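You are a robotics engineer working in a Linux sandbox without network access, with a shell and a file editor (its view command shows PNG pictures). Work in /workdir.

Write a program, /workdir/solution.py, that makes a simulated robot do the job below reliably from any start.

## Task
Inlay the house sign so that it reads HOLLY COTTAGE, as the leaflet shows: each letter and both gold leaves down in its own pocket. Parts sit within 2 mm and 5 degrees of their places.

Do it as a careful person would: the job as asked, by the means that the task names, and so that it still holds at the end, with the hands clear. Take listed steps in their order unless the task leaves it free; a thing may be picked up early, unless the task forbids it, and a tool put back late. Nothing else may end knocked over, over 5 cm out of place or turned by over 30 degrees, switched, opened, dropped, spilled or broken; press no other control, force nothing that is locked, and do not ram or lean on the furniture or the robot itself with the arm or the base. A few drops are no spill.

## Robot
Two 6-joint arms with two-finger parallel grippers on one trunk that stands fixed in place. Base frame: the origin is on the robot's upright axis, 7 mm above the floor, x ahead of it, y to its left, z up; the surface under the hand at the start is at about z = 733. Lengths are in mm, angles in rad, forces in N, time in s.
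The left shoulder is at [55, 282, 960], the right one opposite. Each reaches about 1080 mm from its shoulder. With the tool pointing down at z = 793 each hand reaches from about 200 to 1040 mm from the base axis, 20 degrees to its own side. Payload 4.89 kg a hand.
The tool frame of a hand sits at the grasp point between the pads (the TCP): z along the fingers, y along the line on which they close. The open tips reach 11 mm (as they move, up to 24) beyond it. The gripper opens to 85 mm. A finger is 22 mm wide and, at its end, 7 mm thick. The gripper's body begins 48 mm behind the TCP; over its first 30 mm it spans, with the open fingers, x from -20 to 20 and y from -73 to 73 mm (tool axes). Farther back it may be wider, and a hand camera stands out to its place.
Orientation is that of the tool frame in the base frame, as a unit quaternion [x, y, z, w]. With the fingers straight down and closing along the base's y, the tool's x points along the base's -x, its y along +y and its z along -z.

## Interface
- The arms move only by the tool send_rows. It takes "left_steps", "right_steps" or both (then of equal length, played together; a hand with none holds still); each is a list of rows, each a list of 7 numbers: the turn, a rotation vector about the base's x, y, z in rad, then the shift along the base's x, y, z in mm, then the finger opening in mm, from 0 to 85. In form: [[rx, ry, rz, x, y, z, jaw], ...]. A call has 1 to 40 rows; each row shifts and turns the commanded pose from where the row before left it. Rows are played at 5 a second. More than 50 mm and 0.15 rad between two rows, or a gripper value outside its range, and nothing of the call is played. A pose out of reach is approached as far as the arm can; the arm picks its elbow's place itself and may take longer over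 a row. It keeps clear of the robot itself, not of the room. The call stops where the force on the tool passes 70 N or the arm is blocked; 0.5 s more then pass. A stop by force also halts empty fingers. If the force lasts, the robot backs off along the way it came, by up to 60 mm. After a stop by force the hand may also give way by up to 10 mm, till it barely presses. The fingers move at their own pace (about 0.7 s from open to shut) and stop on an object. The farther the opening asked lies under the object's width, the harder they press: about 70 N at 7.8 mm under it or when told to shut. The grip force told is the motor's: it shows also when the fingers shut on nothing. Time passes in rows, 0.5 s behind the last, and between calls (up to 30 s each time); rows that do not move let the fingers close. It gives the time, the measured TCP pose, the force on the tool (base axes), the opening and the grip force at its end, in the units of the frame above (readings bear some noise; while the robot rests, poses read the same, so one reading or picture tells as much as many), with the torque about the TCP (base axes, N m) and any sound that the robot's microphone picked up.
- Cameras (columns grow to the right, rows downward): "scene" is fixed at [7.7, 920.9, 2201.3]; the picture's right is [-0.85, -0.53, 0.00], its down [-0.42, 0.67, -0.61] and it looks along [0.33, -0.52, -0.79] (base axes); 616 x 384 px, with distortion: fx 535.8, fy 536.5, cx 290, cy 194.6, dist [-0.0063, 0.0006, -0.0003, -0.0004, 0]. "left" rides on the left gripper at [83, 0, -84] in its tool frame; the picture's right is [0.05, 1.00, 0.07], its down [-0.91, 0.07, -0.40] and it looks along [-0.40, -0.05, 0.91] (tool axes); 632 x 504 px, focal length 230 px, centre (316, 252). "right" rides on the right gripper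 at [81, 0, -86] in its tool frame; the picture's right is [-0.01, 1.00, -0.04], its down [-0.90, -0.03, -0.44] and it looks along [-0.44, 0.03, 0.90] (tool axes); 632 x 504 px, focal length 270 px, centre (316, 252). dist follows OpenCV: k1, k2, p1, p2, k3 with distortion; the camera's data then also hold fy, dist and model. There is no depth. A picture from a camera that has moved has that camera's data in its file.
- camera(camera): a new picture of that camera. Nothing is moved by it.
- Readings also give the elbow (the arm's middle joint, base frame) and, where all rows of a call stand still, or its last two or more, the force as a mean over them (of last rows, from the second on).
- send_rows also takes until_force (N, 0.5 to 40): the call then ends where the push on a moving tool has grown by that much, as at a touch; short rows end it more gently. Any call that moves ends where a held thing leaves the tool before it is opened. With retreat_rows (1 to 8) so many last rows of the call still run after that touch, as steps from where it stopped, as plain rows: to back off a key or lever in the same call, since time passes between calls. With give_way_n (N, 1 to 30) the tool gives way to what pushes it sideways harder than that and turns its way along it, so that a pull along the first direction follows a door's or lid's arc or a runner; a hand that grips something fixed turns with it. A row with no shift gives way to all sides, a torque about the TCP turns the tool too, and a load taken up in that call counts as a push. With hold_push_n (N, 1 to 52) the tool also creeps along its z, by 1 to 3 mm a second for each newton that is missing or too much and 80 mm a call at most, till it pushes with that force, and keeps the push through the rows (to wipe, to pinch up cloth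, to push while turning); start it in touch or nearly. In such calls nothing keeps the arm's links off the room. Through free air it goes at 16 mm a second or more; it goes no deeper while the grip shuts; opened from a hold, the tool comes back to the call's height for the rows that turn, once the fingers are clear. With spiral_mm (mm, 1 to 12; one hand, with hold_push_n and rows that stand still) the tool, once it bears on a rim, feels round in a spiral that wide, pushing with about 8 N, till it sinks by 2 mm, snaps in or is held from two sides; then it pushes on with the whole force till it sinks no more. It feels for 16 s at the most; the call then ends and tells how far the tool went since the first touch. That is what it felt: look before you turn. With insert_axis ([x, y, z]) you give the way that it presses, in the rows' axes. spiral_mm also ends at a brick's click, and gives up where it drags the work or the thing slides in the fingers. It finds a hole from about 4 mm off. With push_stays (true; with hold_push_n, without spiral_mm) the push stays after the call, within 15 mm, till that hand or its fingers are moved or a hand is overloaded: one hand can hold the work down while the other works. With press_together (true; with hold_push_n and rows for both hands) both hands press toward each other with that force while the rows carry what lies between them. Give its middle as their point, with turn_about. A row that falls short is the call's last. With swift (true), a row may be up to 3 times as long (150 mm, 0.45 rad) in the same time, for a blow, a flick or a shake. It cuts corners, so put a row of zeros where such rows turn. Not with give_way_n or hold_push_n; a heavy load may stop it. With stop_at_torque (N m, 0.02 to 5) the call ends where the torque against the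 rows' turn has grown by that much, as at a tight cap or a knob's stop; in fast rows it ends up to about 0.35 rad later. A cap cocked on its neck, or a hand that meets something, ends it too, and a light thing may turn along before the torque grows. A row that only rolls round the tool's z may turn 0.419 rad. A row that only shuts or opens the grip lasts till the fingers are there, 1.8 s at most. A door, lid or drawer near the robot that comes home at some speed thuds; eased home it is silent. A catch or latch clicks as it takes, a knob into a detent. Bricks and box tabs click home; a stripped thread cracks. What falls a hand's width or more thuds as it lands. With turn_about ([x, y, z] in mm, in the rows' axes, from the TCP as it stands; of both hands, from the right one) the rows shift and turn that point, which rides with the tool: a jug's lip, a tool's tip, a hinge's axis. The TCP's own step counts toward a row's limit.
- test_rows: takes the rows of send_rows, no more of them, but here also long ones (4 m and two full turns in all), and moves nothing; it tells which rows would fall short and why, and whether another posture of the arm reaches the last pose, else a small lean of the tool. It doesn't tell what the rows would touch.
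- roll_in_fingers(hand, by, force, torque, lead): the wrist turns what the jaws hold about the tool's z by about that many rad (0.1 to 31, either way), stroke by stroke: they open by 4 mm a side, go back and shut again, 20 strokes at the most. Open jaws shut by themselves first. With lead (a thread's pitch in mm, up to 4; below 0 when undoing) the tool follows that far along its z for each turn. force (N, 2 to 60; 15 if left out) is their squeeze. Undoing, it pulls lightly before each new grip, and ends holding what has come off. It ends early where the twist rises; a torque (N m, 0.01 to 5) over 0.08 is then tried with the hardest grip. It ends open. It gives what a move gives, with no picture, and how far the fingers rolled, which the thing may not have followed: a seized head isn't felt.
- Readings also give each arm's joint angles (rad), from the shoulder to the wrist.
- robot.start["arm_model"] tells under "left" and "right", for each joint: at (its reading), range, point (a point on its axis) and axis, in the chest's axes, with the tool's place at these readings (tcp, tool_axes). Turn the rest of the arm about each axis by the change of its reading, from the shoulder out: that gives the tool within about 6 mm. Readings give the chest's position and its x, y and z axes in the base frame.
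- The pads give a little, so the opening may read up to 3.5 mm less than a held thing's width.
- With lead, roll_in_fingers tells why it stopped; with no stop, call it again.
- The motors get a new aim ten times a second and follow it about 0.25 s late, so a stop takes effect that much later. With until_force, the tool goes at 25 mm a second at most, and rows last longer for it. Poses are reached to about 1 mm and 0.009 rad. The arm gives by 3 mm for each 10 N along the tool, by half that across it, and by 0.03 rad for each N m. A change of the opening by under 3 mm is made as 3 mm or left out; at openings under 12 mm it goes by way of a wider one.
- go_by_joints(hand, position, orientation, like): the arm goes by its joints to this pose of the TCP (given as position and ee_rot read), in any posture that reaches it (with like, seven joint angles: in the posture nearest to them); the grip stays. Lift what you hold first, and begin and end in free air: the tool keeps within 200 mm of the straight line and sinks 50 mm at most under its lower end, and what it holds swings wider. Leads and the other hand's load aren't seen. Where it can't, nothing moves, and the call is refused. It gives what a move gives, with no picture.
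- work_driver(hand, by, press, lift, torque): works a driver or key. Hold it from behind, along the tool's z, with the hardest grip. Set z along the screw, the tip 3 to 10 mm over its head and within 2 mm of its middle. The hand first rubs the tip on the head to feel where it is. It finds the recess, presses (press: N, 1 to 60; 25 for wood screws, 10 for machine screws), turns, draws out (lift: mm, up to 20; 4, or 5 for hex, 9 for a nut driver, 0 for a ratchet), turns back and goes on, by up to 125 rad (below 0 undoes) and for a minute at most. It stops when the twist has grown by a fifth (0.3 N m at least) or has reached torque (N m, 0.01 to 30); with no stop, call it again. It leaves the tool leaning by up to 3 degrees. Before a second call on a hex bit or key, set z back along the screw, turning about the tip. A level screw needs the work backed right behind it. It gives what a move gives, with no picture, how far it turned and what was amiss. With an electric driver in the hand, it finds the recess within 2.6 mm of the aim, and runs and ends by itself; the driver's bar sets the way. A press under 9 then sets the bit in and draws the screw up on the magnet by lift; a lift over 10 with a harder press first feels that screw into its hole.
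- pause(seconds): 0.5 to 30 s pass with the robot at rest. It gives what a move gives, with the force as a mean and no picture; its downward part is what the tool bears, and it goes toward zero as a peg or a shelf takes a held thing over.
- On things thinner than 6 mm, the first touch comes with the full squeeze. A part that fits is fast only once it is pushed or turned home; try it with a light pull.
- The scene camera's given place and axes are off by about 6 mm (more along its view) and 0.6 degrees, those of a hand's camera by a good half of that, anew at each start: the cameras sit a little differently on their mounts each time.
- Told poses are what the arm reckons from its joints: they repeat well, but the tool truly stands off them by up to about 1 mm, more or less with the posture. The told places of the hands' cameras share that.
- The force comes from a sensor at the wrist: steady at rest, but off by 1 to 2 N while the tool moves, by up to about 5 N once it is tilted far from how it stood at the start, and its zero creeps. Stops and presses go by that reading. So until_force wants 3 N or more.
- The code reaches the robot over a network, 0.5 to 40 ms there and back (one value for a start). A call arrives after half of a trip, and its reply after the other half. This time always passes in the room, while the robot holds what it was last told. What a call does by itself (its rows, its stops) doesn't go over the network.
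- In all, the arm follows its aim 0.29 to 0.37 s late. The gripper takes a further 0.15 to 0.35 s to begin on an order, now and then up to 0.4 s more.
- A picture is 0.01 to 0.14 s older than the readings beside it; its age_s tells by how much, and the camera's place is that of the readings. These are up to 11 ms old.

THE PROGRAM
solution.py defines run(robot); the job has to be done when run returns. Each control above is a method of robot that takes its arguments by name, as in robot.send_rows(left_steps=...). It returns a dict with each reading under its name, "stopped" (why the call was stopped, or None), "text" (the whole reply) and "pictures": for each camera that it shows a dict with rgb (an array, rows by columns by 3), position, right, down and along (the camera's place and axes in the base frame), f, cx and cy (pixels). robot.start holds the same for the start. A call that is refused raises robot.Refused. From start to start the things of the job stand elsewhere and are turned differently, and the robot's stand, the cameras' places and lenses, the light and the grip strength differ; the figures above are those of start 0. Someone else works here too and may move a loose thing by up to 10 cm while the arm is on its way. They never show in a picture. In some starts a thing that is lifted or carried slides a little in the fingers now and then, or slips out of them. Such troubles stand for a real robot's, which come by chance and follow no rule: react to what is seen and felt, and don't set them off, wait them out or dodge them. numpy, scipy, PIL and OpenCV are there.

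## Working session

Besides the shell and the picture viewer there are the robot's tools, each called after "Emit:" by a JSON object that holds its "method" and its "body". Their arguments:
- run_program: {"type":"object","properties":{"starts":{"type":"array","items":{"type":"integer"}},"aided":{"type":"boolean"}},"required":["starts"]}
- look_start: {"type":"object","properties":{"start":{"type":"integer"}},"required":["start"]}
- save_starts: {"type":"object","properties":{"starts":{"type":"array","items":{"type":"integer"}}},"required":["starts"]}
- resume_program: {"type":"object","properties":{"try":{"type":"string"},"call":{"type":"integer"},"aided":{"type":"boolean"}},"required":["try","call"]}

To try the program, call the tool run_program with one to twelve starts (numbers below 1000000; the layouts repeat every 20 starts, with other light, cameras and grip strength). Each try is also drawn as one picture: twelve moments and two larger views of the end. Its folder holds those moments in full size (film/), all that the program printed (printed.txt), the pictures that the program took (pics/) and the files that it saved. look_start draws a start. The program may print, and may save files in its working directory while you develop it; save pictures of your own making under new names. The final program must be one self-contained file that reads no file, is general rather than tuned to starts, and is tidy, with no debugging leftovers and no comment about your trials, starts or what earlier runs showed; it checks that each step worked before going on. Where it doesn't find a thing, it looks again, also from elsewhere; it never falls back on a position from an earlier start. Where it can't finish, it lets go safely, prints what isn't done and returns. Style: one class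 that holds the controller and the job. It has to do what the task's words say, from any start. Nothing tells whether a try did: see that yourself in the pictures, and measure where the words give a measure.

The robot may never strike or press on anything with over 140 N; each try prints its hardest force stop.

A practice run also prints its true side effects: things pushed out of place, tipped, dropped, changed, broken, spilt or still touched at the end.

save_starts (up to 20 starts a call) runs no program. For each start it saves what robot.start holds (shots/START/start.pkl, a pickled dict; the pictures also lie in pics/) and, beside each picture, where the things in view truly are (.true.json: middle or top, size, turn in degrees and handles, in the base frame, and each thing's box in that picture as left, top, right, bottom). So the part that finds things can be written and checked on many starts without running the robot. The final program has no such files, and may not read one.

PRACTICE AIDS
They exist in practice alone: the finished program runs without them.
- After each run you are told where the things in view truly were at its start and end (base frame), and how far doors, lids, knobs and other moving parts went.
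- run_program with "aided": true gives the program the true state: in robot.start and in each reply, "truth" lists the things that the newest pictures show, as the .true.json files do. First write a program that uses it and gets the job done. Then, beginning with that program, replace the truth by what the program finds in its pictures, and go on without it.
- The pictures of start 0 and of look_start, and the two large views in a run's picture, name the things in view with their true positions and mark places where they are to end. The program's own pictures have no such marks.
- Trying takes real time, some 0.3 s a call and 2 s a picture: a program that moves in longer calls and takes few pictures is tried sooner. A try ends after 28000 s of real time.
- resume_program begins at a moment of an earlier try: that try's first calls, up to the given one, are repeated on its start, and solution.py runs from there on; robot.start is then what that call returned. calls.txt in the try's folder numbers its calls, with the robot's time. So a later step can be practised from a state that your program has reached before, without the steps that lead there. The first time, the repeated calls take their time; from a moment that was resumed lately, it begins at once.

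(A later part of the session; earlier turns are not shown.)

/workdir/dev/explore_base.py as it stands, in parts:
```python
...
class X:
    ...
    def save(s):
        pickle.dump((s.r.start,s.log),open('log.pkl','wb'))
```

Emit:
{"method": "run_program", "body": {"starts": [0], "aided": true}}

```text
start 0: the program crashed; ended at 213 s after 180 calls; force stops 0; side effects: none; picture: runs/003_start0/film.png
truly, at the start (base frame, mm): house sign plaque middle [702.0, -16.0, 745.0], turned -179.0 degrees; letter h inlay middle [793.0, -253.0, 747.0], turned -170.0 degrees; letter o inlay middle [620.0, -231.0, 753.0], turned -72.0 degrees; letter l inlay middle [814.0, 330.0, 747.0], turned -12.0 degrees; letter l inlay middle [717.0, -350.0, 747.0], turned -118.0 degrees; letter y inlay middle [777.0, 278.0, 747.0], turned -26.0 degrees; letter c inlay middle [842.0, 214.0, 747.0], turned 18.0 degrees; letter o inlay middle [645.0, 200.0, 741.0], turned -89.0 degrees; letter t inlay middle [648.0, 396.0, 741.0], turned -127.0 degrees; letter t inlay middle [489.0, -264.0, 741.0], turned -47.0 degrees; letter a inlay middle [785.0, 215.0, 747.0], turned -34.0 degrees; letter g inlay middle [561.0, -178.0, 741.0], turned 59.0 degrees; letter e inlay middle [717.0, -297.0, 747.0], turned 72.0 degrees; holly leaf inlay middle [873.0, 321.0, 747.0], turned -138.0 degrees; holly leaf inlay middle [817.0, -328.0, 747.0], turned 48.0 degrees; first letter board middle [808.0, 281.0, 739.0], turned -117.0 degrees
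truly, at the end (base frame, mm): house sign plaque middle [702.0, -16.0, 745.0], turned -179.0 degrees; letter h inlay middle [882.0, -307.0, 747.0], turned 135.0 degrees; letter o inlay middle [611.0, -193.0, 741.0], turned -36.0 degrees; letter l inlay middle [819.0, 319.0, 747.0], turned -9.0 degrees; letter l inlay middle [761.0, -354.0, 747.0], turned -139.0 degrees; letter y inlay middle [771.0, 277.0, 747.0], turned -62.0 degrees; letter c inlay middle [771.0, 246.0, 747.0], turned 36.0 degrees; letter o inlay middle [651.0, 212.0, 741.0], turned -90.0 degrees; letter t inlay middle [648.0, 396.0, 741.0], turned -127.0 degrees; letter t inlay middle [489.0, -264.0, 741.0], turned -47.0 degrees; letter a inlay middle [854.0, 153.0, 747.0], turned 77.0 degrees; letter g inlay middle [561.0, -178.0, 741.0], turned 59.0 degrees; letter e inlay middle [746.0, -277.0, 747.0], turned 4.0 degrees; holly leaf inlay middle [831.0, 329.0, 747.0], turned -89.0 degrees; holly leaf inlay middle [853.0, -383.0, 747.0], turned 16.0 degrees; first letter board middle [812.0, 270.0, 739.0], turned -117.0 degrees
189.4 [0.213, 1.196, 0.0, 0.637, 1.689, 1.784, -0.97]
move left [700.83267893 200.         760.10990835] 0 err [-0.63  0.   -0.31] [ 0.004   0.0006 -0.0005] None 192.1 [0.122, 0.82, 0.0, 1.381, 1.941, 1.545, 0.119]
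move left [645. 200. 789.] 0 err [ 1.  -1.  -0.9] [0.004 0.006 0.   ] None 194.1 [0.145, 0.599, 0.0, 1.77, 2.363, 1.573, 0.145]
move left [665.23140416 147.96176096 760.10990835] -1.2 err [-0.63  1.04  0.39] [-0.0041 -0.0022  0.0021] None 197.6 [0.291, 0.773, 0.0, 1.501, 2.115, 1.772, -0.89]
move left [703.83267893 396.         760.10990835] 0 err [-0.03  0.5  -0.01] [-0.0059  0.0006  0.0008] None 200.3 [-0.161, 0.761, 0.0, 1.494, 1.998, 1.606, -0.155]
move left [648. 396. 789.] 0 err [-0.3 -0.1  0.8] [0. 0. 0.] None 201.3 [-0.188, 0.531, 0.0, 1.892, 2.421, 1.571, -0.188]
move left [668.23140416 343.96176096 760.10990835] -1.2 err [ 0.27 -0.36 -0.41] [ 0.0016 -0.003  -0.0055] None 204.0 [0.002, 0.675, 0.0, 1.723, 2.306, 1.815, -1.192]
move left [840.83267893 215.         766.10990835] 0 err [-0.53 -0.2  -0.41] [0.0028 0.0029 0.0057] None 206.7 [0.084, 1.136, 0.0, 0.73, 1.604, 1.552, 0.086]
move left [785. 215. 795.] 0 err [0.6 0.  0.1] [-0.006 -0.004 -0.004] None 207.7 [0.096, 0.822, 0.0, 1.321, 2.149, 1.566, 0.093]
move left [805.23140416 162.96176096 766.10990835] -1.2 err [ 0.47  0.04 -0.01] [ 0.0019 -0.0035 -0.0011] None 210.4 [0.227, 1.03, 0.0, 0.976, 1.859, 1.787, -0.956]
move left [928.83267893 321.         766.10990835] 0 err [-18.33 -21.9   -0.41] [ 0.0013 -0.0026 -0.1596] None 212.9 [-0.003, 1.457, 0.0, 0.07, 1.274, 1.613, -0.157]
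Traceback (most recent call last):
  File "solution.py", line 35, in run
    try: go(robot,x)
         ~~^^^^^^^^^
  File "solution.py", line 97, in go
    parts(1)
    ~~~~~^^^
  File "solution.py", line 89, in parts
    x.move(h,p+[0,0,40],0,0);x.shot(h,t['name'])
    ~~~~~~^^^^^^^^^^^^^^^^^^
  File "solution.py", line 21, in move
    s.last=s.r.send_rows(**{h+'_steps':rows[k:k+40]},**kw)
           ~~~~~~~~~~~~~^^^^^^^^^^^^^^^^^^^^^^^^^^^^^^^^^^
Refused: row 1 steps farther than a row can; nothing moved
```

```bash
cd /workdir && grep REL runs/003_start0/printed.txt; ls runs/003_start0; python3 -c "
import pickle
from PIL import Image
st,log=pickle.load(open('runs/003_start0/log.pkl','rb'))
print([(i,t[:8]) for i,(t,h,r) in enumerate(log)])
im=Image.new('RGB',(1264,1008))
for i,n in enumerate([25,26,27,23]):
    t,h,r=log[n]
    im.paste(Image.fromarray(r['pictures'][h]['rgb']).rotate(180 if i==0 else 0),(632*(i%2),504*(i//2)))
im.save('out/a.png')
"
```

```text
REL [0, 0, 0, 0, 0, 0] 1 got [ 0.1 -0.5  0. ] [ 0.004 -0.004  0.   ]
REL [0, 0, 0, 0, 0, 0] 3 got [0. 0. 0.] [0. 0. 0.]
REL [0.0, 0.0, 0.0, 0.3, 0.0, 0.0] 1 got [0. 0. 0.] [0. 0. 0.]
REL [0.0, 0.0, 0.0, 0.3, 0.0, 0.0] 1 got [0. 0. 0.] [0. 0. 0.]
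REL [0.0, 0.0, 0.0, -0.3, 0.0, 0.0] 1 got [0. 0. 0.] [0. 0. 0.]
REL [0.0, 0.0, 0.0, -0.3, 0.0, 0.0] 1 got [0. 0. 0.] [0. 0. 0.]
REL [0, 0, 0, 1, 0, 0] 1 got [ 0.8 -0.2 -0.1] [-0.002  0.002  0.   ]
REL [0, 0, 0, 1, 0, 0] 1 got [0.6 0.6 0.2] [ 0.    -0.002  0.   ]
REL [0, 0, 0, -1, 0, 0] 1 got [-0.8 -0.5 -0.2] [ 0.002  0.    -0.   ]
REL [0, 0, 0, -1, 0, 0] 1 got [-1.2  0.3  0.1] [0. 0. 0.]
REL [0, 0, 0, 3, 0, 0] 1 got [ 3.4 -0.1  0.3] [-0.     0.002  0.   ]
REL [0, 0, 0, -3, 0, 0] 1 got [-3.2  0.  -0.4] [ 0.    -0.002 -0.   ]
REL [0, 0, 0, 10, 0, 0] 1 got [10.  -0.5  0.1] [-0.002  0.002  0.   ]
REL [0, 0, 0, -10, 0, 0] 1 got [-9.9  0.  -0.1] [ 0.002 -0.002  0.   ]
REL [0.0, 0.0, 0.0, 0.0, 0.3, 0.0] 3 got [-0.5  1.   0.1] [0. 0. 0.]
REL [0.0, 0.0, 0.0, 0.0, 0.3, 0.0] 3 got [ 0.  -0.1  0. ] [0. 0. 0.]
REL [0.0, 0.0, 0.0, 0.0, -0.3, 0.0] 3 got [0. 0. 0.] [0. 0. 0.]
REL [0.0, 0.0, 0.0, 0.0, -0.3, 0.0] 3 got [ 0.5 -0.9  0. ] [0. 0. 0.]
REL [0, 0, 0, 0, 1, 0] 3 got [ 0.2  1.4 -0.2] [0. 0. 0.]
REL [0, 0, 0, 0, -1, 0] 3 got [-0.2 -1.5  0.4] [0. 0. 0.]
REL [0, 0, 0, 0, 0, -3] 1 got [ 0.1  0.1 -3. ] [0. 0. 0.]
REL [0, 0, 0, 0, 0, -3] 1 got [ 0.1  0.2 -3.2] [0. 0. 0.]
REL [0, 0, 0, 0, 0, -3] 1 got [-0.1 -0.1 -3.1] [-0.002 -0.     0.   ]
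REL [0, 0, 0, 0, 0, -3] 1 got [-0.1  0.  -3.3] [-0.     0.002 -0.   ]
REL [0, 0, 0, 0, 0, 12] 1 got [-0.3 -0.1 11.9] [ 0.002 -0.002  0.   ]
REL [0.0, 0.0, 0.005, 0.0, 0.0, 0.0] 1 got [0.1 0.  0.1] [0. 0. 0.]
REL [0.0, 0.0, 0.005, 0.0, 0.0, 0.0] 1 got [-0.1  0.   0. ] [0.    0.    0.008]
REL [0.0, 0.0, -0.005, 0.0, 0.0, 0.0] 1 got [0. 0. 0.] [ 0.     0.    -0.008]
REL [0.0, 0.0, 0.02, 0.0, 0.0, 0.0] 1 got [0.  0.1 0. ] [0.    0.    0.024]
REL [0.0, 0.0, -0.02, 0.0, 0.0, 0.0] 1 got [0. 0. 0.] [ 0.     0.    -0.024]
REL [0, 0, 0, 0, 0, -10] 10 got [ 0.4  0.4 -9.7] [0. 0. 0.]
REL [0, 0, 0, 0, 0, -10] 10 got [-0.2  0.  -9.6] [0. 0. 0.]
REL [0, 0, 0, 0, 0, 0] 1 got [0.  0.  0.1] [0. 0. 0.]
REL [0, 0, 0, 0, 0, 0] 1 got [0. 0. 0.] [0. 0. 0.]
calls.txt
film
film.png
log.pkl
pics
printed.txt
solution.py
[(0, 'pl'), (1, 'pl'), (2, 'pl'), (3, 'pl'), (4, 'pl'), (5, 'pl'), (6, 'pl'), (7, 'pl'), (8, 'pl'), (9, 'pl'), (10, 'pl'), (11, 'pl'), (12, 'pl'), (13, 'pl'), (14, 'pl'), (15, 'pl'), (16, 'pl'), (17, 'pl'), (18, 'pl'), (19, 'pl'), (20, 'pl'), (21, 'pl'), (22, 'pl'), (23, 'pl'), (24, 'pl'), (25, 'leaflet'), (26, 'letter h'), (27, 'letter h'), (28, 'letter h'), (29, 'letter o'), (30, 'letter o'), (31, 'letter o'), (32, 'letter l'), (33, 'letter l'), (34, 'letter l'), (35, 'letter t'), (36, 'letter t'), (37, 'letter t'), (38, 'letter g'), (39, 'letter g'), (40, 'letter g'), (41, 'letter e'), (42, 'letter e'), (43, 'letter e'), (44, 'holly le'), (45, 'holly le'), (46, 'holly le'), (47, 'pl'), (48, 'pl'), (49, 'pl'), (50, 'pl'), (51, 'letter l'), (52, 'letter l'), (53, 'letter l'), (54, 'letter y'), (55, 'letter y'), (56, 'letter y'), (57, 'letter c'), (58, 'letter c'), (59, 'letter c'), (60, 'letter o'), (61, 'letter o'), (62, 'letter o'), (63, 'letter t'), (64, 'letter t'), (65, 'letter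 t'), (66, 'letter a'), (67, 'letter a'), (68, 'letter a'), (69, 'holly le')]
```

View /workdir/out/a.png

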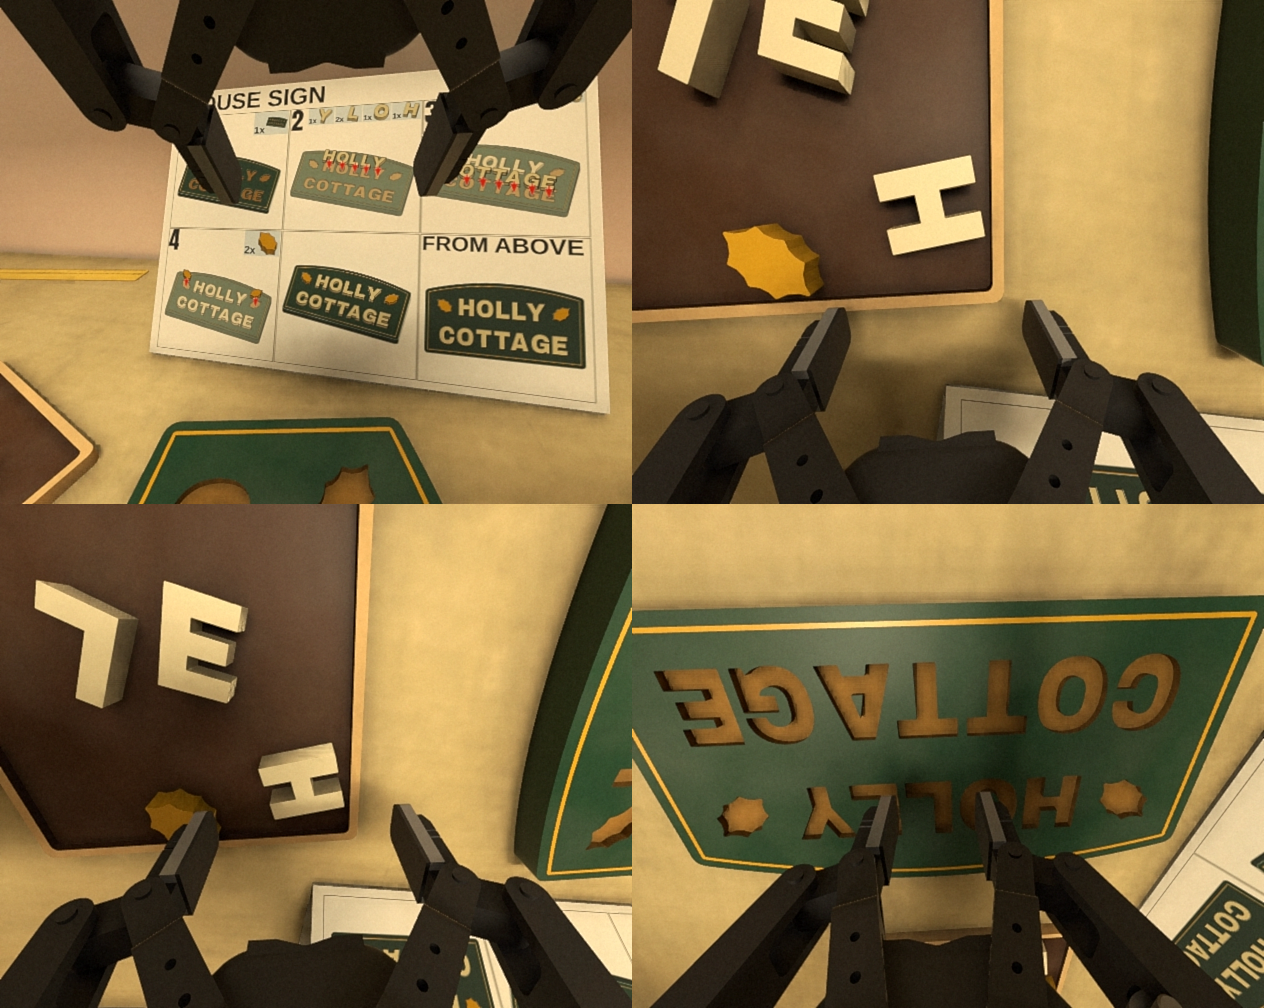

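```bash
cd /workdir && cat > dev/geo.py <<'E'
import numpy as np, cv2, pickle
from scipy.spatial.transform import Rotation as Rot
from scipy.optimize import least_squares
class Cam:
    def __init__(s,p,d=np.zeros(6)):
        s.p=p;s.rgb=p['rgb'];R=np.stack([p['right'],p['down'],p['along']],1)
        u,_,v=np.linalg.svd(R);R=u@v
        s.t=np.array(p['position'])+R@d[:3];s.R=R@Rot.from_rotvec(d[3:6]).as_matrix();s.f=p['f']*(1+(d[6] if len(d)>6 else 0));s.c=np.array([p['cx'],p['cy']])-0.5
    def proj(s,P):
        q=(P-s.t)@s.R;return q[...,:2]/q[...,2:]*s.f+s.c
    def back(s,uv,z):
        d=np.concatenate([(uv-s.c)/s.f,np.ones(uv.shape[:-1]+(1,))],-1)@s.R.T
        return s.t+d*((z-s.t[2])/d[...,2:])
def grid(c,yaw,w,h,res,z):
    xs=(np.arange(int(w/res))-(int(w/res)-1)/2)*res; ys=-(np.arange(int(h/res))-(int(h/res)-1)/2)*res
    X,Y=np.meshgrid(xs,ys);co,si=np.cos(yaw),np.sin(yaw)
    return np.stack([c[0]+co*X-si*Y,c[1]+si*X+co*Y,0*X+z],-1)
def ortho(cam,G):
    uv=cam.proj(G).astype(np.float32)
    return cv2.remap(cam.rgb,uv[...,0],uv[...,1],cv2.INTER_CUBIC),uv
E
cat > dev/ba.py <<'E'
import sys;sys.path.insert(0,'dev')
from geo import *
st,log=pickle.load(open('runs/003_start0/log.pkl','rb'))
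pics=[r['pictures'][h] for t,h,r in log[:25]]
N=len(pics);d=np.zeros(7);z=757.;per=np.zeros((N,6));res=0.25
def cams(d,per): return [Cam(p,np.r_[d[:6]+per[i],d[6]]) for i,p in enumerate(pics)]
for it in range(4):
    G=grid([702,-16],np.radians(-179),380,210,res,z)
    C=cams(d,per);O=[];M=[];W=[]
    for c in C:
        o,uv=ortho(c,G);m=(uv[...,0]>3)&(uv[...,0]<628)&(uv[...,1]>3)&(uv[...,1]<280)
        v=G-c.t;dist=np.linalg.norm(v,axis=-1);O.append(o);M.append(m);W.append((m*(-v[...,2]/dist)**8/dist**4*1e8).astype(np.float32))
    ref=sum(o*w[...,None] for o,w in zip(O,W))/(sum(W)[...,None]+1e-9)
    cv2.imwrite('out/plq.png',ref[...,::-1])
    def sig(o):
        o=o.astype(np.float32);return cv2.GaussianBlur(np.clip((o[...,0]-o[...,1])/(o[...,0]+o[...,1]+10),-0.08,0.08),(0,0),2)
    S=sig(ref);obs=[]
    for i in range(N):
        s=sig(O[i]);k=0
        for y in range(10,840-150,80):
            for x in range(10,1520-150,80):
                k+=1
                if not M[i][y-10:y+150,x-10:x+150].all(): continue
                a=S[y:y+140,x:x+140];gx=cv2.Sobel(a,-1,1,0);gy=cv2.Sobel(a,-1,0,1)
                ev=np.linalg.eigvalsh([[(gx*gx).sum(),(gx*gy).sum()],[(gx*gy).sum(),(gy*gy).sum()]])
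                if ev[0]<0.25*ev[1] or not(140<x<1240 and 130<y<600): continue
                r=cv2.matchTemplate(s[y-10:y+150,x-10:x+150],a,cv2.TM_CCOEFF_NORMED);_,mx,_,(u,v)=cv2.minMaxLoc(r)
                if mx<0.8 or not(0<u<20 and 0<v<20): continue
                du=(r[v,u-1]-r[v,u+1])/(2*(r[v,u-1]-2*r[v,u]+r[v,u+1]));dv=(r[v-1,u]-r[v+1,u])/(2*(r[v-1,u]-2*r[v,u]+r[v+1,u]))
                P=G[y+70,x+70]+(G[0,1]-G[0,0])*(u+du-10)+(G[1,0]-G[0,0])*(v+dv-10)
                obs.append((i,k,*C[i].proj(P)))
    obs=np.array(obs);I=obs[:,0].astype(int);K=np.unique(obs[:,1],return_inverse=True)[1]
    def f(x):
        per=x[8:].reshape(N,6);C=cams(x[:7],per);P=np.zeros((len(obs),2))
        for i in range(N): P[I==i]=C[i].back(obs[I==i,2:],x[7])[:,:2]
        m=np.stack([np.bincount(K,P[:,j])/np.bincount(K) for j in (0,1)],1)
        return np.r_[(P-m[K]).ravel()/0.15,(per/[.2,.2,.2,.0005,.0005,.0005]).ravel(),x[:3]/4,x[3:6]/.007,x[6]/0.005]
    r=least_squares(f,np.r_[d,z,per.ravel()],loss='soft_l1',x_scale='jac',max_nfev=8)
    d=r.x[:7];z=r.x[7];per=r.x[8:].reshape(N,6)
    print(len(obs),d.round(4),z,np.std(r.fun[:2*len(obs)])*.15,per.std(0).round(4))
pickle.dump((d,z,per),open('out/ba.pkl','wb'));np.save('out/plq.npy',ref)
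E
python3 dev/ba.py
```

```text
81 [ 1.4124e+00 -1.5649e+00 -5.1618e+00  3.4000e-03  3.4000e-03  4.5000e-03
 -1.4500e-02] 756.6153350222386 0.09534796948164756 [0.0955 0.0993 0.0503 0.0001 0.0001 0.    ]
748 [ 1.4957e+00 -2.0382e+00 -5.4201e+00  4.2000e-03  3.7000e-03  5.5000e-03
 -1.5300e-02] 756.46835194938 0.1743715732381336 [1.346e-01 2.582e-01 2.517e-01 5.000e-04 2.000e-04 2.000e-04]
797 [ 1.7040e+00 -2.2025e+00 -5.6793e+00  4.2000e-03  3.2000e-03  5.2000e-03
 -1.5000e-02] 756.3308531915815 0.11807208487194637 [1.189e-01 2.227e-01 4.236e-01 2.000e-04 3.000e-04 3.000e-04]
801 [ 1.9787e+00 -2.9150e+00 -7.8063e+00  2.0000e-04  2.5000e-03  5.3000e-03
 -4.5000e-03] 756.6460557969822 0.1138372515704119 [1.033e-01 1.560e-01 2.104e-01 1.000e-04 3.000e-04 3.000e-04][ WARN:0@2.529] global loadsave.cpp:1063 imwrite_ Unsupported depth image for selected encoder is fallbacked to CV_8U.
```

View /workdir/out/plq.png

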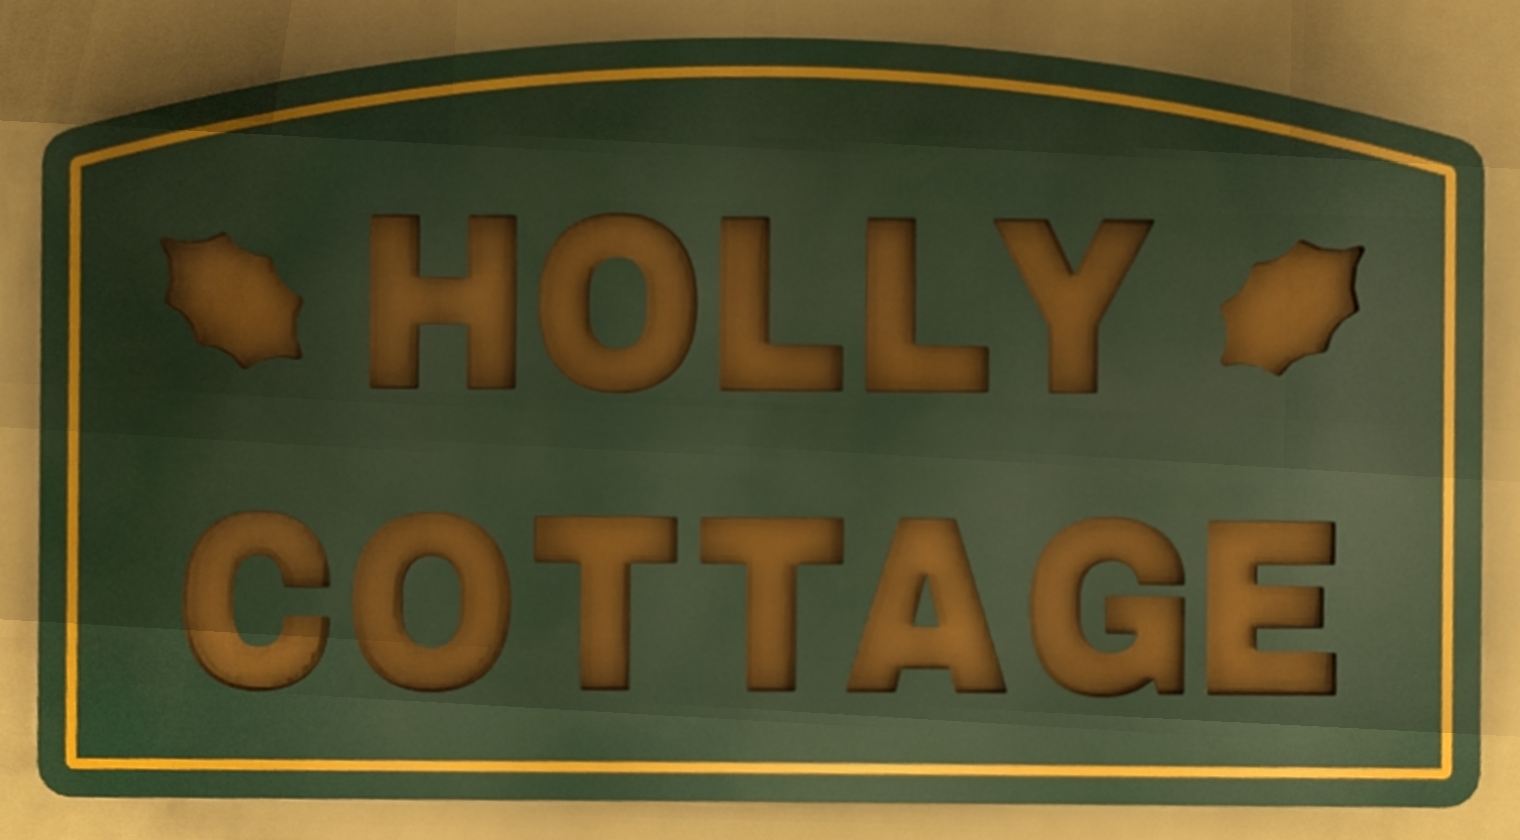

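```bash
cd /workdir && cat > dev/ba2.py <<'E'
import sys;sys.path.insert(0,'dev')
from geo import *
from scipy.ndimage import map_coordinates, gaussian_filter1d
st,log=pickle.load(open('runs/003_start0/log.pkl','rb'))
pics=[r['pictures'][h] for t,h,r in log[:25]]
N=len(pics);d,z,per=pickle.load(open('out/ba.pkl','rb'));res=0.125
def cams(d,per): return [Cam(p,np.r_[d[:6]+per[i],d[6]]) for i,p in enumerate(pics)]
pose=np.array([702,-16,np.radians(-179.4)])
def gn(f,x,n=5):
    for _ in range(n):
        r=f(x);w=1/np.sqrt(1+(r/2)**2)
        J=np.stack([(f(x+e*1e-5)-r)/1e-5 for e in np.eye(len(x))],1)
        x=x-np.linalg.lstsq(J*w[:,None],r*w,rcond=None)[0]
    return x,f(x),np.sqrt(np.diag(np.linalg.inv(J.T@J)))
for it in range(4):
    G=grid(pose[:2],pose[2],380,210,res,z);H,Wd=G.shape[:2]
    C=cams(d,per);acc=0;ws=0
    for c in C:
        o,uv=ortho(c,G);m=np.clip(np.minimum(np.minimum(uv[...,0],631-uv[...,0]),np.minimum(uv[...,1],285-uv[...,1]))/30,0,1)
        v=(G-c.t).astype(np.float32);dist=np.linalg.norm(v,axis=-1);w=(m*(-v[...,2]/dist)**10/(dist/100)**5).astype(np.float32)
        acc=acc+o*w[...,None];ws=ws+w
    ref=(acc/(ws[...,None]+1e-12)).astype(np.float32)
    cv2.imwrite('out/plq.png',ref[...,::-1].astype(np.uint8))
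    mask=(cv2.GaussianBlur(ref[...,0]-1.2*ref[...,1],(0,0),1.5)>0).astype(np.uint8)
    cs,_=cv2.findContours(mask,cv2.RETR_LIST,cv2.CHAIN_APPROX_NONE)
    k=np.median(ref[...,1][1100:1300,2450:2480]/ref[...,0][1100:1300,2450:2480])
    sg=lambda im: im[...,1].astype(np.float32)-k*im[...,0]
    S=cv2.GaussianBlur(sg(ref),(0,0),1.5);SG=cv2.GaussianBlur(ref[...,0]+ref[...,1],(0,0),1.5);conts=[];line=None
    for c in cs:
        c=c[:,0].astype(float);ext=np.ptp(c,axis=0)*res
        if len(c)<100 or ext[0]>345 or np.abs(c.mean(0)-[Wd/2,H/2]).max()*res>150: continue
        c=gaussian_filter1d(c,2,axis=0,mode='wrap');t=gaussian_filter1d(c,4,axis=0,order=1,mode='wrap');t/=np.linalg.norm(t,axis=1)[:,None];n=np.c_[-t[:,1],t[:,0]]
        if ext[0]>100:
            s=np.arange(-40,20,.5);q=c[:,None]+n[:,None]*s[None,:,None];p=map_coordinates(SG,[q[...,1],q[...,0]],order=1)
            p=np.clip(p-(0.3*p.max(1)+0.7*p.min(1))[:,None],0,None);c=c+n*((p*s).sum(1)/p.sum(1))[:,None]
            line=((c-[(Wd-1)/2,(H-1)/2])*[res,-res],n*[1,-1]);continue
        s=np.arange(-9,9.1,.25);q=c[:,None]+n[:,None]*s[None,:,None];p=map_coordinates(S,[q[...,1],q[...,0]],order=1)
        g=gaussian_filter1d(p,6,axis=1,order=1,mode='nearest');g=np.clip(g-0.6*g.max(1)[:,None],0,None);c=c+n*((g*s).sum(1)/(g.sum(1)+1e-9))[:,None]
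        conts.append(((c-[(Wd-1)/2,(H-1)/2])*[res,-res],n*[1,-1]))
    L,Ln=line
    b=(L[:,1]<-80)&(abs(L[:,0])<160);sl,ic=np.polyfit(L[b,0],L[b,1],1)
    l=(L[:,0]<-165)&(abs(L[:,1]+10)<65);r=(L[:,0]>165)&(abs(L[:,1]+10)<65)
    print('k',k,'bottom',sl,ic,'left',np.polyfit(L[l,1],L[l,0],1),'right',np.polyfit(L[r,1],L[r,0],1),len(conts))
    pickle.dump((conts,line,pose,d,z,per),open('out/conts.pkl','wb'))
    if it==3: break
    co,si=np.cos(pose[2]),np.sin(pose[2]);R2=np.array([[co,-si],[si,co]])
    P=np.concatenate([c[0][::20] for c in conts]+[L[::25]]);Nn=np.concatenate([c[1][::20] for c in conts]+[Ln[::25]]);isl=np.arange(len(P))>=len(P)-len(L[::25])
    P=P@R2.T+pose[:2];Nn=Nn@R2.T;obs=[]
    for i,c in enumerate(C):
        P3=np.c_[P,np.full(len(P),z)];s=np.arange(-4,4.01,.05)
        uv=c.proj(P3[:,None]+np.c_[Nn,0*P[:,0]][:,None]*s[None,:,None])
        ok=((uv[...,0]>3)&(uv[...,0]<628)&(uv[...,1]>3)&(uv[...,1]<283)).all(1)
        p=map_coordinates(sg(c.rgb),[uv[...,1],uv[...,0]],order=1);g=gaussian_filter1d(p,8,axis=1,order=1,mode='nearest')*(abs(s)<1.5);g=np.clip(g-0.6*g.max(1)[:,None],0,None)
        p=map_coordinates(c.rgb[...,0]*1.0+c.rgb[...,1],[uv[...,1],uv[...,0]],order=1);p=np.clip(p-(0.3*p.max(1)+0.7*p.min(1))[:,None],0,None)
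        g[isl]=p[isl];o=(g*s).sum(1)/(g.sum(1)+1e-9)
        uv=c.proj(P3+np.c_[Nn,0*o]*o[:,None])
        obs+= [(i,j,*uv[j]) for j in np.where(ok)[0]]
    obs=np.array(obs);I=obs[:,0].astype(int);J=obs[:,1].astype(int);K=np.unique(J,return_inverse=True)[1]
    def f(x):
        per=x[8:].reshape(N,6);C=cams(x[:7],per);Q=np.zeros((len(obs),2))
        for i in range(N): Q[I==i]=C[i].back(obs[I==i,2:],x[7])[:,:2]
        e=((Q-P[J])*Nn[J]).sum(1)
        m=np.bincount(K,e)/np.bincount(K)
        return np.r_[(e-m[K])/0.3,(per/[.2,.2,.2,.0005,.0005,.0005]).ravel(),x[:3]/5,x[3:6]/.007,x[6]/0.01]
    x,r,sd=gn(f,np.r_[d,z,per.ravel()],3)
    d=x[:7];z=x[7];per=x[8:].reshape(N,6)
    print(len(obs),d.round(4),z,np.std(r[:len(obs)])*.3,per.std(0).round(4),sd[:8].round(4))
    pose[2]+=sl;pose[:2]+=R2@[(L[l,0].mean()+L[(L[:,0]>165)&(abs(L[:,1]+10)<65),0].mean())/2,0]
E
python3 dev/ba2.py; python3 -c "
from PIL import Image
im=Image.open('out/plq.png');print(im.size)
o=Image.new('RGB',(1500,950));o.paste(im.crop((280,380,1780,830)),(0,0));o.paste(im.crop((330,980,1080,1450)),(0,460));o.paste(im.crop((1650,980,2400,1450)),(750,460));o.save('out/a.png')"
```

```text
k 0.6739907 bottom -0.0012373456916686604 -87.23102581838019 left [ 3.52149625e-04 -1.71730507e+02] right [4.34823906e-04 1.72405478e+02] 17
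15484 [ 1.8851e+00 -2.9071e+00 -8.5766e+00  3.0000e-04  3.0000e-03  5.2000e-03
  1.4000e-03] 756.95213424483 0.13195082205808395 [1.217e-01 1.451e-01 2.076e-01 2.000e-04 5.000e-04 3.000e-04] [5.040e-02 1.322e-01 5.254e-01 3.000e-04 2.000e-04 5.000e-04 1.000e-03
 5.125e-01]
k 0.6739622 bottom 0.0005449670588535388 -87.17069076119206 left [-1.41025941e-03 -1.71971247e+02] right [-3.27503737e-04  1.71872363e+02] 17
15444 [ 1.8846e+00 -2.9046e+00 -8.6340e+00  4.0000e-04  3.0000e-03  5.2000e-03
  1.8000e-03] 756.9652083997184 0.1302737424811701 [1.219e-01 1.442e-01 2.070e-01 2.000e-04 5.000e-04 3.000e-04] [5.040e-02 1.322e-01 5.254e-01 3.000e-04 2.000e-04 5.000e-04 1.000e-03
 5.126e-01]
k 0.67392945 bottom 4.318971015146049e-05 -87.16595924405239 left [-1.05715883e-03 -1.71918738e+02] right [2.04394507e-04 1.71893532e+02] 17
15437 [ 1.8831e+00 -2.8971e+00 -8.6732e+00  3.0000e-04  3.1000e-03  5.2000e-03
  1.9000e-03] 756.9976676865413 0.13008949270061723 [1.217e-01 1.433e-01 2.091e-01 2.000e-04 5.000e-04 3.000e-04] [5.040e-02 1.322e-01 5.256e-01 3.000e-04 2.000e-04 5.000e-04 1.000e-03
 5.126e-01]
k 0.6739395 bottom 1.5502091906168366e-06 -87.16639208576223 left [-8.68502656e-04 -1.71911732e+02] right [2.73085465e-04 1.71902465e+02] 17
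(3040, 1680)
```

View /workdir/out/a.png

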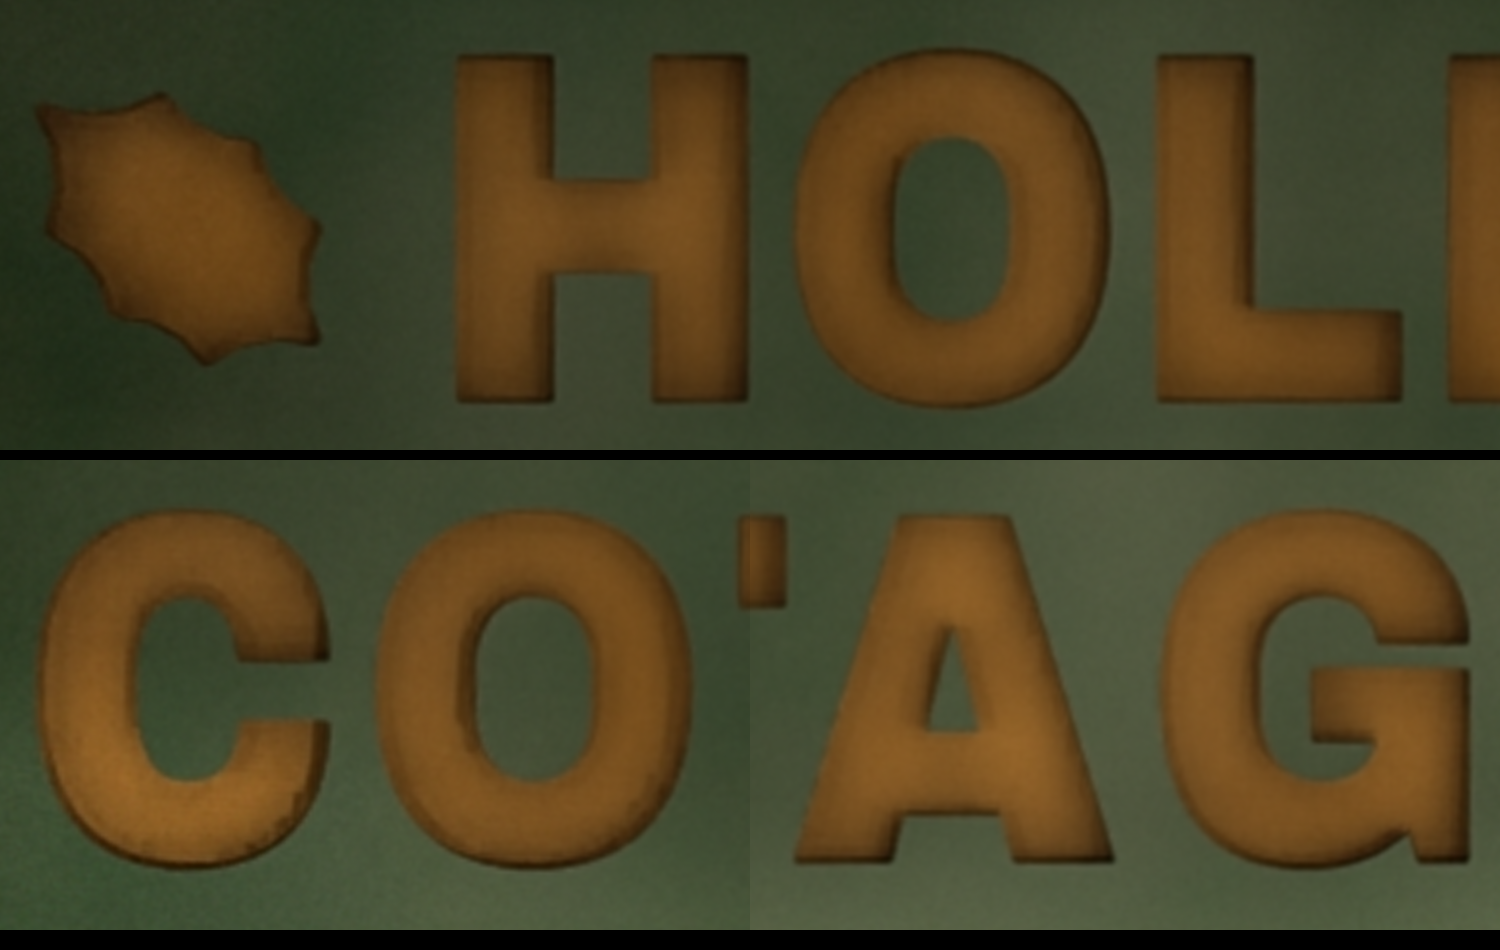

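```bash
cd /workdir && cat > dev/poly.py <<'E'
import sys;sys.path.insert(0,'dev')
from geo import *
from scipy.spatial import cKDTree
conts,(L,Ln),pose,d,z,per=pickle.load(open('out/conts.pkl','rb'))
cs=[c[0] for c in conts]
area=lambda c:0.5*np.sum(c[:,0]*np.roll(c[:,1],-1)-c[:,1]*np.roll(c[:,0],-1))
outer=[c for c in cs if area(c)>0];holes=[c for c in cs if area(c)<0]
outer.sort(key=lambda c:(c[:,1].mean()<0,c[:,0].mean()))
names='*HOLLY*COTTAGE'
def segd(P,V):
    A=V;B=np.roll(V,-1,0);D=B-A;t=np.clip(((P[:,None]-A)*D).sum(-1)/(D*D).sum(-1),0,1)
    e=P[:,None]-A-t[...,None]*D;dist=np.linalg.norm(e,axis=-1);j=dist.argmin(1);i=np.arange(len(P))
    return dist[i,j]*np.sign(e[i,j,0]*D[j,1]-e[i,j,1]*D[j,0])
def turn(V):
    a=V-np.roll(V,1,0);b=np.roll(V,-1,0)-V;return np.degrees(np.arctan2(a[:,0]*b[:,1]-a[:,1]*b[:,0],(a*b).sum(1)))
def fitpoly(c,allp,eps,short):
    V=cv2.approxPolyDP(c.astype(np.float32),eps,True)[:,0].astype(float)
    while True:
        l=np.linalg.norm(np.roll(V,-1,0)-V,axis=1);j=l.argmin()
        if l[j]>short:break
        V[j]=(V[j]+V[(j+1)%len(V)])/2;V=np.delete(V,(j+1)%len(V),0)
    if eps>0.5: V=V[abs(turn(V))>15]
    sharp=V[abs(turn(V))>45];P=allp[::2]
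    if len(sharp): P=P[cKDTree(sharp).query(P)[0]>1.0]
    r=least_squares(lambda x:np.r_[segd(P,x.reshape(-1,2)),(x-V.ravel())*.08],V.ravel(),loss='soft_l1',f_scale=.1)
    return r.x.reshape(-1,2),np.std(r.fun[:len(P)])
rot=lambda a:np.array([[np.cos(a),-np.sin(a)],[np.sin(a),np.cos(a)]])
shapes={};pockets=[]
for n,c in zip(names,outer):
    m=(c.max(0)+c.min(0))/2;a=0
    if n=='*':
        M=cv2.moments(c.astype(np.float32));m=np.array([M['m10'],M['m01']])/M['m00'];a=0.5*np.arctan2(2*M['mu11'],M['mu20']-M['mu02'])
    q=(c-m)@rot(a)
    if n not in shapes:
        V,e=fitpoly(q,q,*((0.13,1.5) if n in 'OCG*' else (0.8,2.5)));shapes[n]=[V]
        for h in holes:
            if np.linalg.norm(h.mean(0)-m)<10: shapes[n].append(fitpoly(h-m,h-m,*((0.13,1.5) if n=='O' else (0.8,2.5)))[0])
        o=(V.max(0)+V.min(0))/2*(n!='*');shapes[n]=[v-o for v in shapes[n]]
        print(n,len(V),round(e,3),np.ptp(V,axis=0).round(2),'sym',[round(np.std(segd((q-o)*s,V-o)),2) for s in ([-1,-1],[-1,1],[1,-1])])
    r=least_squares(lambda x:segd((c-x[:2])@rot(x[2]),shapes[n][0]),[*m,a],loss='soft_l1',f_scale=.1)
    pockets.append((n,*r.x));print('   ',n,r.x[:2].round(2),np.degrees(r.x[2]).round(2))
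pickle.dump((shapes,pockets),open('out/pockets.pkl','wb'))
for n in 'HLTEYA*': print(n,[v.round(2).tolist() for v in shapes[n]])
t=(L[:,1]>50)&(abs(L[:,0])<165)
r=least_squares(lambda x:np.hypot(L[t,0]-x[0],L[t,1]-x[1]+x[2])-x[2],[0,87,600]);print(r.x,np.std(r.fun));print(np.polyfit(L[t,0],L[t,1],2,full=True)[:2],t.sum())
E
python3 dev/poly.py
```

```text
* 34 0.029 [48.45 28.32] sym [np.float64(0.32), np.float64(0.32), np.float64(0.12)]
    * [-132.37   29.11] -40.1
H 12 0.036 [36.77 43.78] sym [np.float64(0.23), np.float64(0.1), np.float64(0.22)]
    H [-79.76  28.88] 0.0
O 37 0.02 [39.84 45.24] sym [np.float64(0.06), np.float64(0.05), np.float64(0.04)]
    O [-36.02  28.88] 0.01
L 6 0.033 [30.89 43.76] sym [np.float64(7.03), np.float64(6.62), np.float64(6.46)]
    L [ 4.91 28.92] 0.0
    L [41.34 28.92] 0.02
Y 9 0.029 [41.23 43.81] sym [np.float64(5.82), np.float64(0.3), np.float64(5.82)]
    Y [77.69 28.93] 0.0
    * [131.99  28.94] 39.92
C 60 0.029 [36.82 45.31] sym [np.float64(1.57), np.float64(1.58), np.float64(0.2)]
    C [-125.81  -46.19] -0.01
    O [-82.02 -46.22] 0.13
T 8 0.043 [35.9  43.74] sym [np.float64(5.06), np.float64(0.07), np.float64(5.06)]
    T [-38.65 -46.13] 0.01
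    T [  2.9  -46.13] 0.0
A 8 0.041 [40.82 43.77] sym [np.float64(5.26), np.float64(0.12), np.float64(5.26)]
    A [ 41.76 -46.15] 0.01
G 59 0.022 [39.08 45.23] sym [np.float64(2.03), np.float64(1.9), np.float64(1.89)]
    G [ 86.94 -46.14] 0.01
E 12 0.041 [32.43 43.75] sym [np.float64(2.06), np.float64(2.04), np.float64(0.25)]
    E [127.99 -46.17] -0.0
H [[[-18.39, 21.84], [-18.28, -21.82], [-5.94, -21.87], [-5.86, -5.67], [6.05, -5.64], [6.14, -21.89], [18.39, -21.75], [18.37, 21.88], [6.0, 21.87], [6.05, 6.31], [-5.96, 6.28], [-5.92, 21.89]]]
L [[[-15.42, 21.77], [-15.44, -21.88], [15.41, -21.82], [15.44, -10.07], [-3.08, -10.0], [-3.1, 21.88]]]
T [[[-17.95, 21.81], [-17.95, 9.99], [-6.31, 9.92], [-6.14, -21.86], [6.19, -21.87], [6.27, 9.93], [17.95, 10.03], [17.94, 21.87]]]
E [[[-16.19, 21.87], [-16.21, -21.88], [16.21, -21.78], [16.17, -10.85], [-3.79, -10.83], [-3.75, -5.17], [12.95, -5.0], [12.95, 5.52], [-3.72, 5.68], [-3.74, 10.71], [15.71, 10.88], [15.79, 21.88]]]
Y [[[-20.61, 21.88], [-6.12, -4.96], [-5.94, -21.9], [6.28, -21.76], [6.35, -4.87], [20.61, 21.76], [7.2, 21.9], [0.34, 7.85], [-6.44, 21.8]]]
A [[[-7.08, 21.89], [-20.41, -21.89], [-7.72, -21.8], [-6.25, -15.92], [5.75, -15.88], [7.39, -21.83], [20.41, -21.79], [7.02, 21.85]], [[-0.18, 8.35], [3.04, -5.23], [-3.45, -5.35]]]
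* [[[-19.49, -2.57], [-15.42, -6.38], [-13.35, -10.53], [-12.06, -11.7], [-8.01, -11.18], [-5.66, -11.51], [-3.66, -12.01], [-0.17, -14.12], [1.43, -13.89], [4.93, -11.86], [8.93, -11.07], [13.74, -11.69], [15.37, -6.96], [18.52, -3.21], [19.48, -2.47], [23.14, -0.42], [21.65, 1.2], [18.52, 3.1], [15.49, 6.61], [13.52, 11.65], [8.22, 11.23], [5.04, 11.84], [3.41, 12.56], [1.22, 14.02], [-0.35, 14.2], [-3.16, 12.46], [-4.72, 11.79], [-8.51, 11.02], [-11.07, 11.49], [-12.83, 11.63], [-14.94, 7.14], [-17.52, 4.21], [-20.06, 2.28], [-25.31, -0.13]]]
[2.52426463e-01 8.69245661e+01 6.31510151e+02] 0.037473113833923676
(array([-8.03662158e-04,  4.08310531e-04,  8.69571488e+01]), array([1.20533318])) 2634
```

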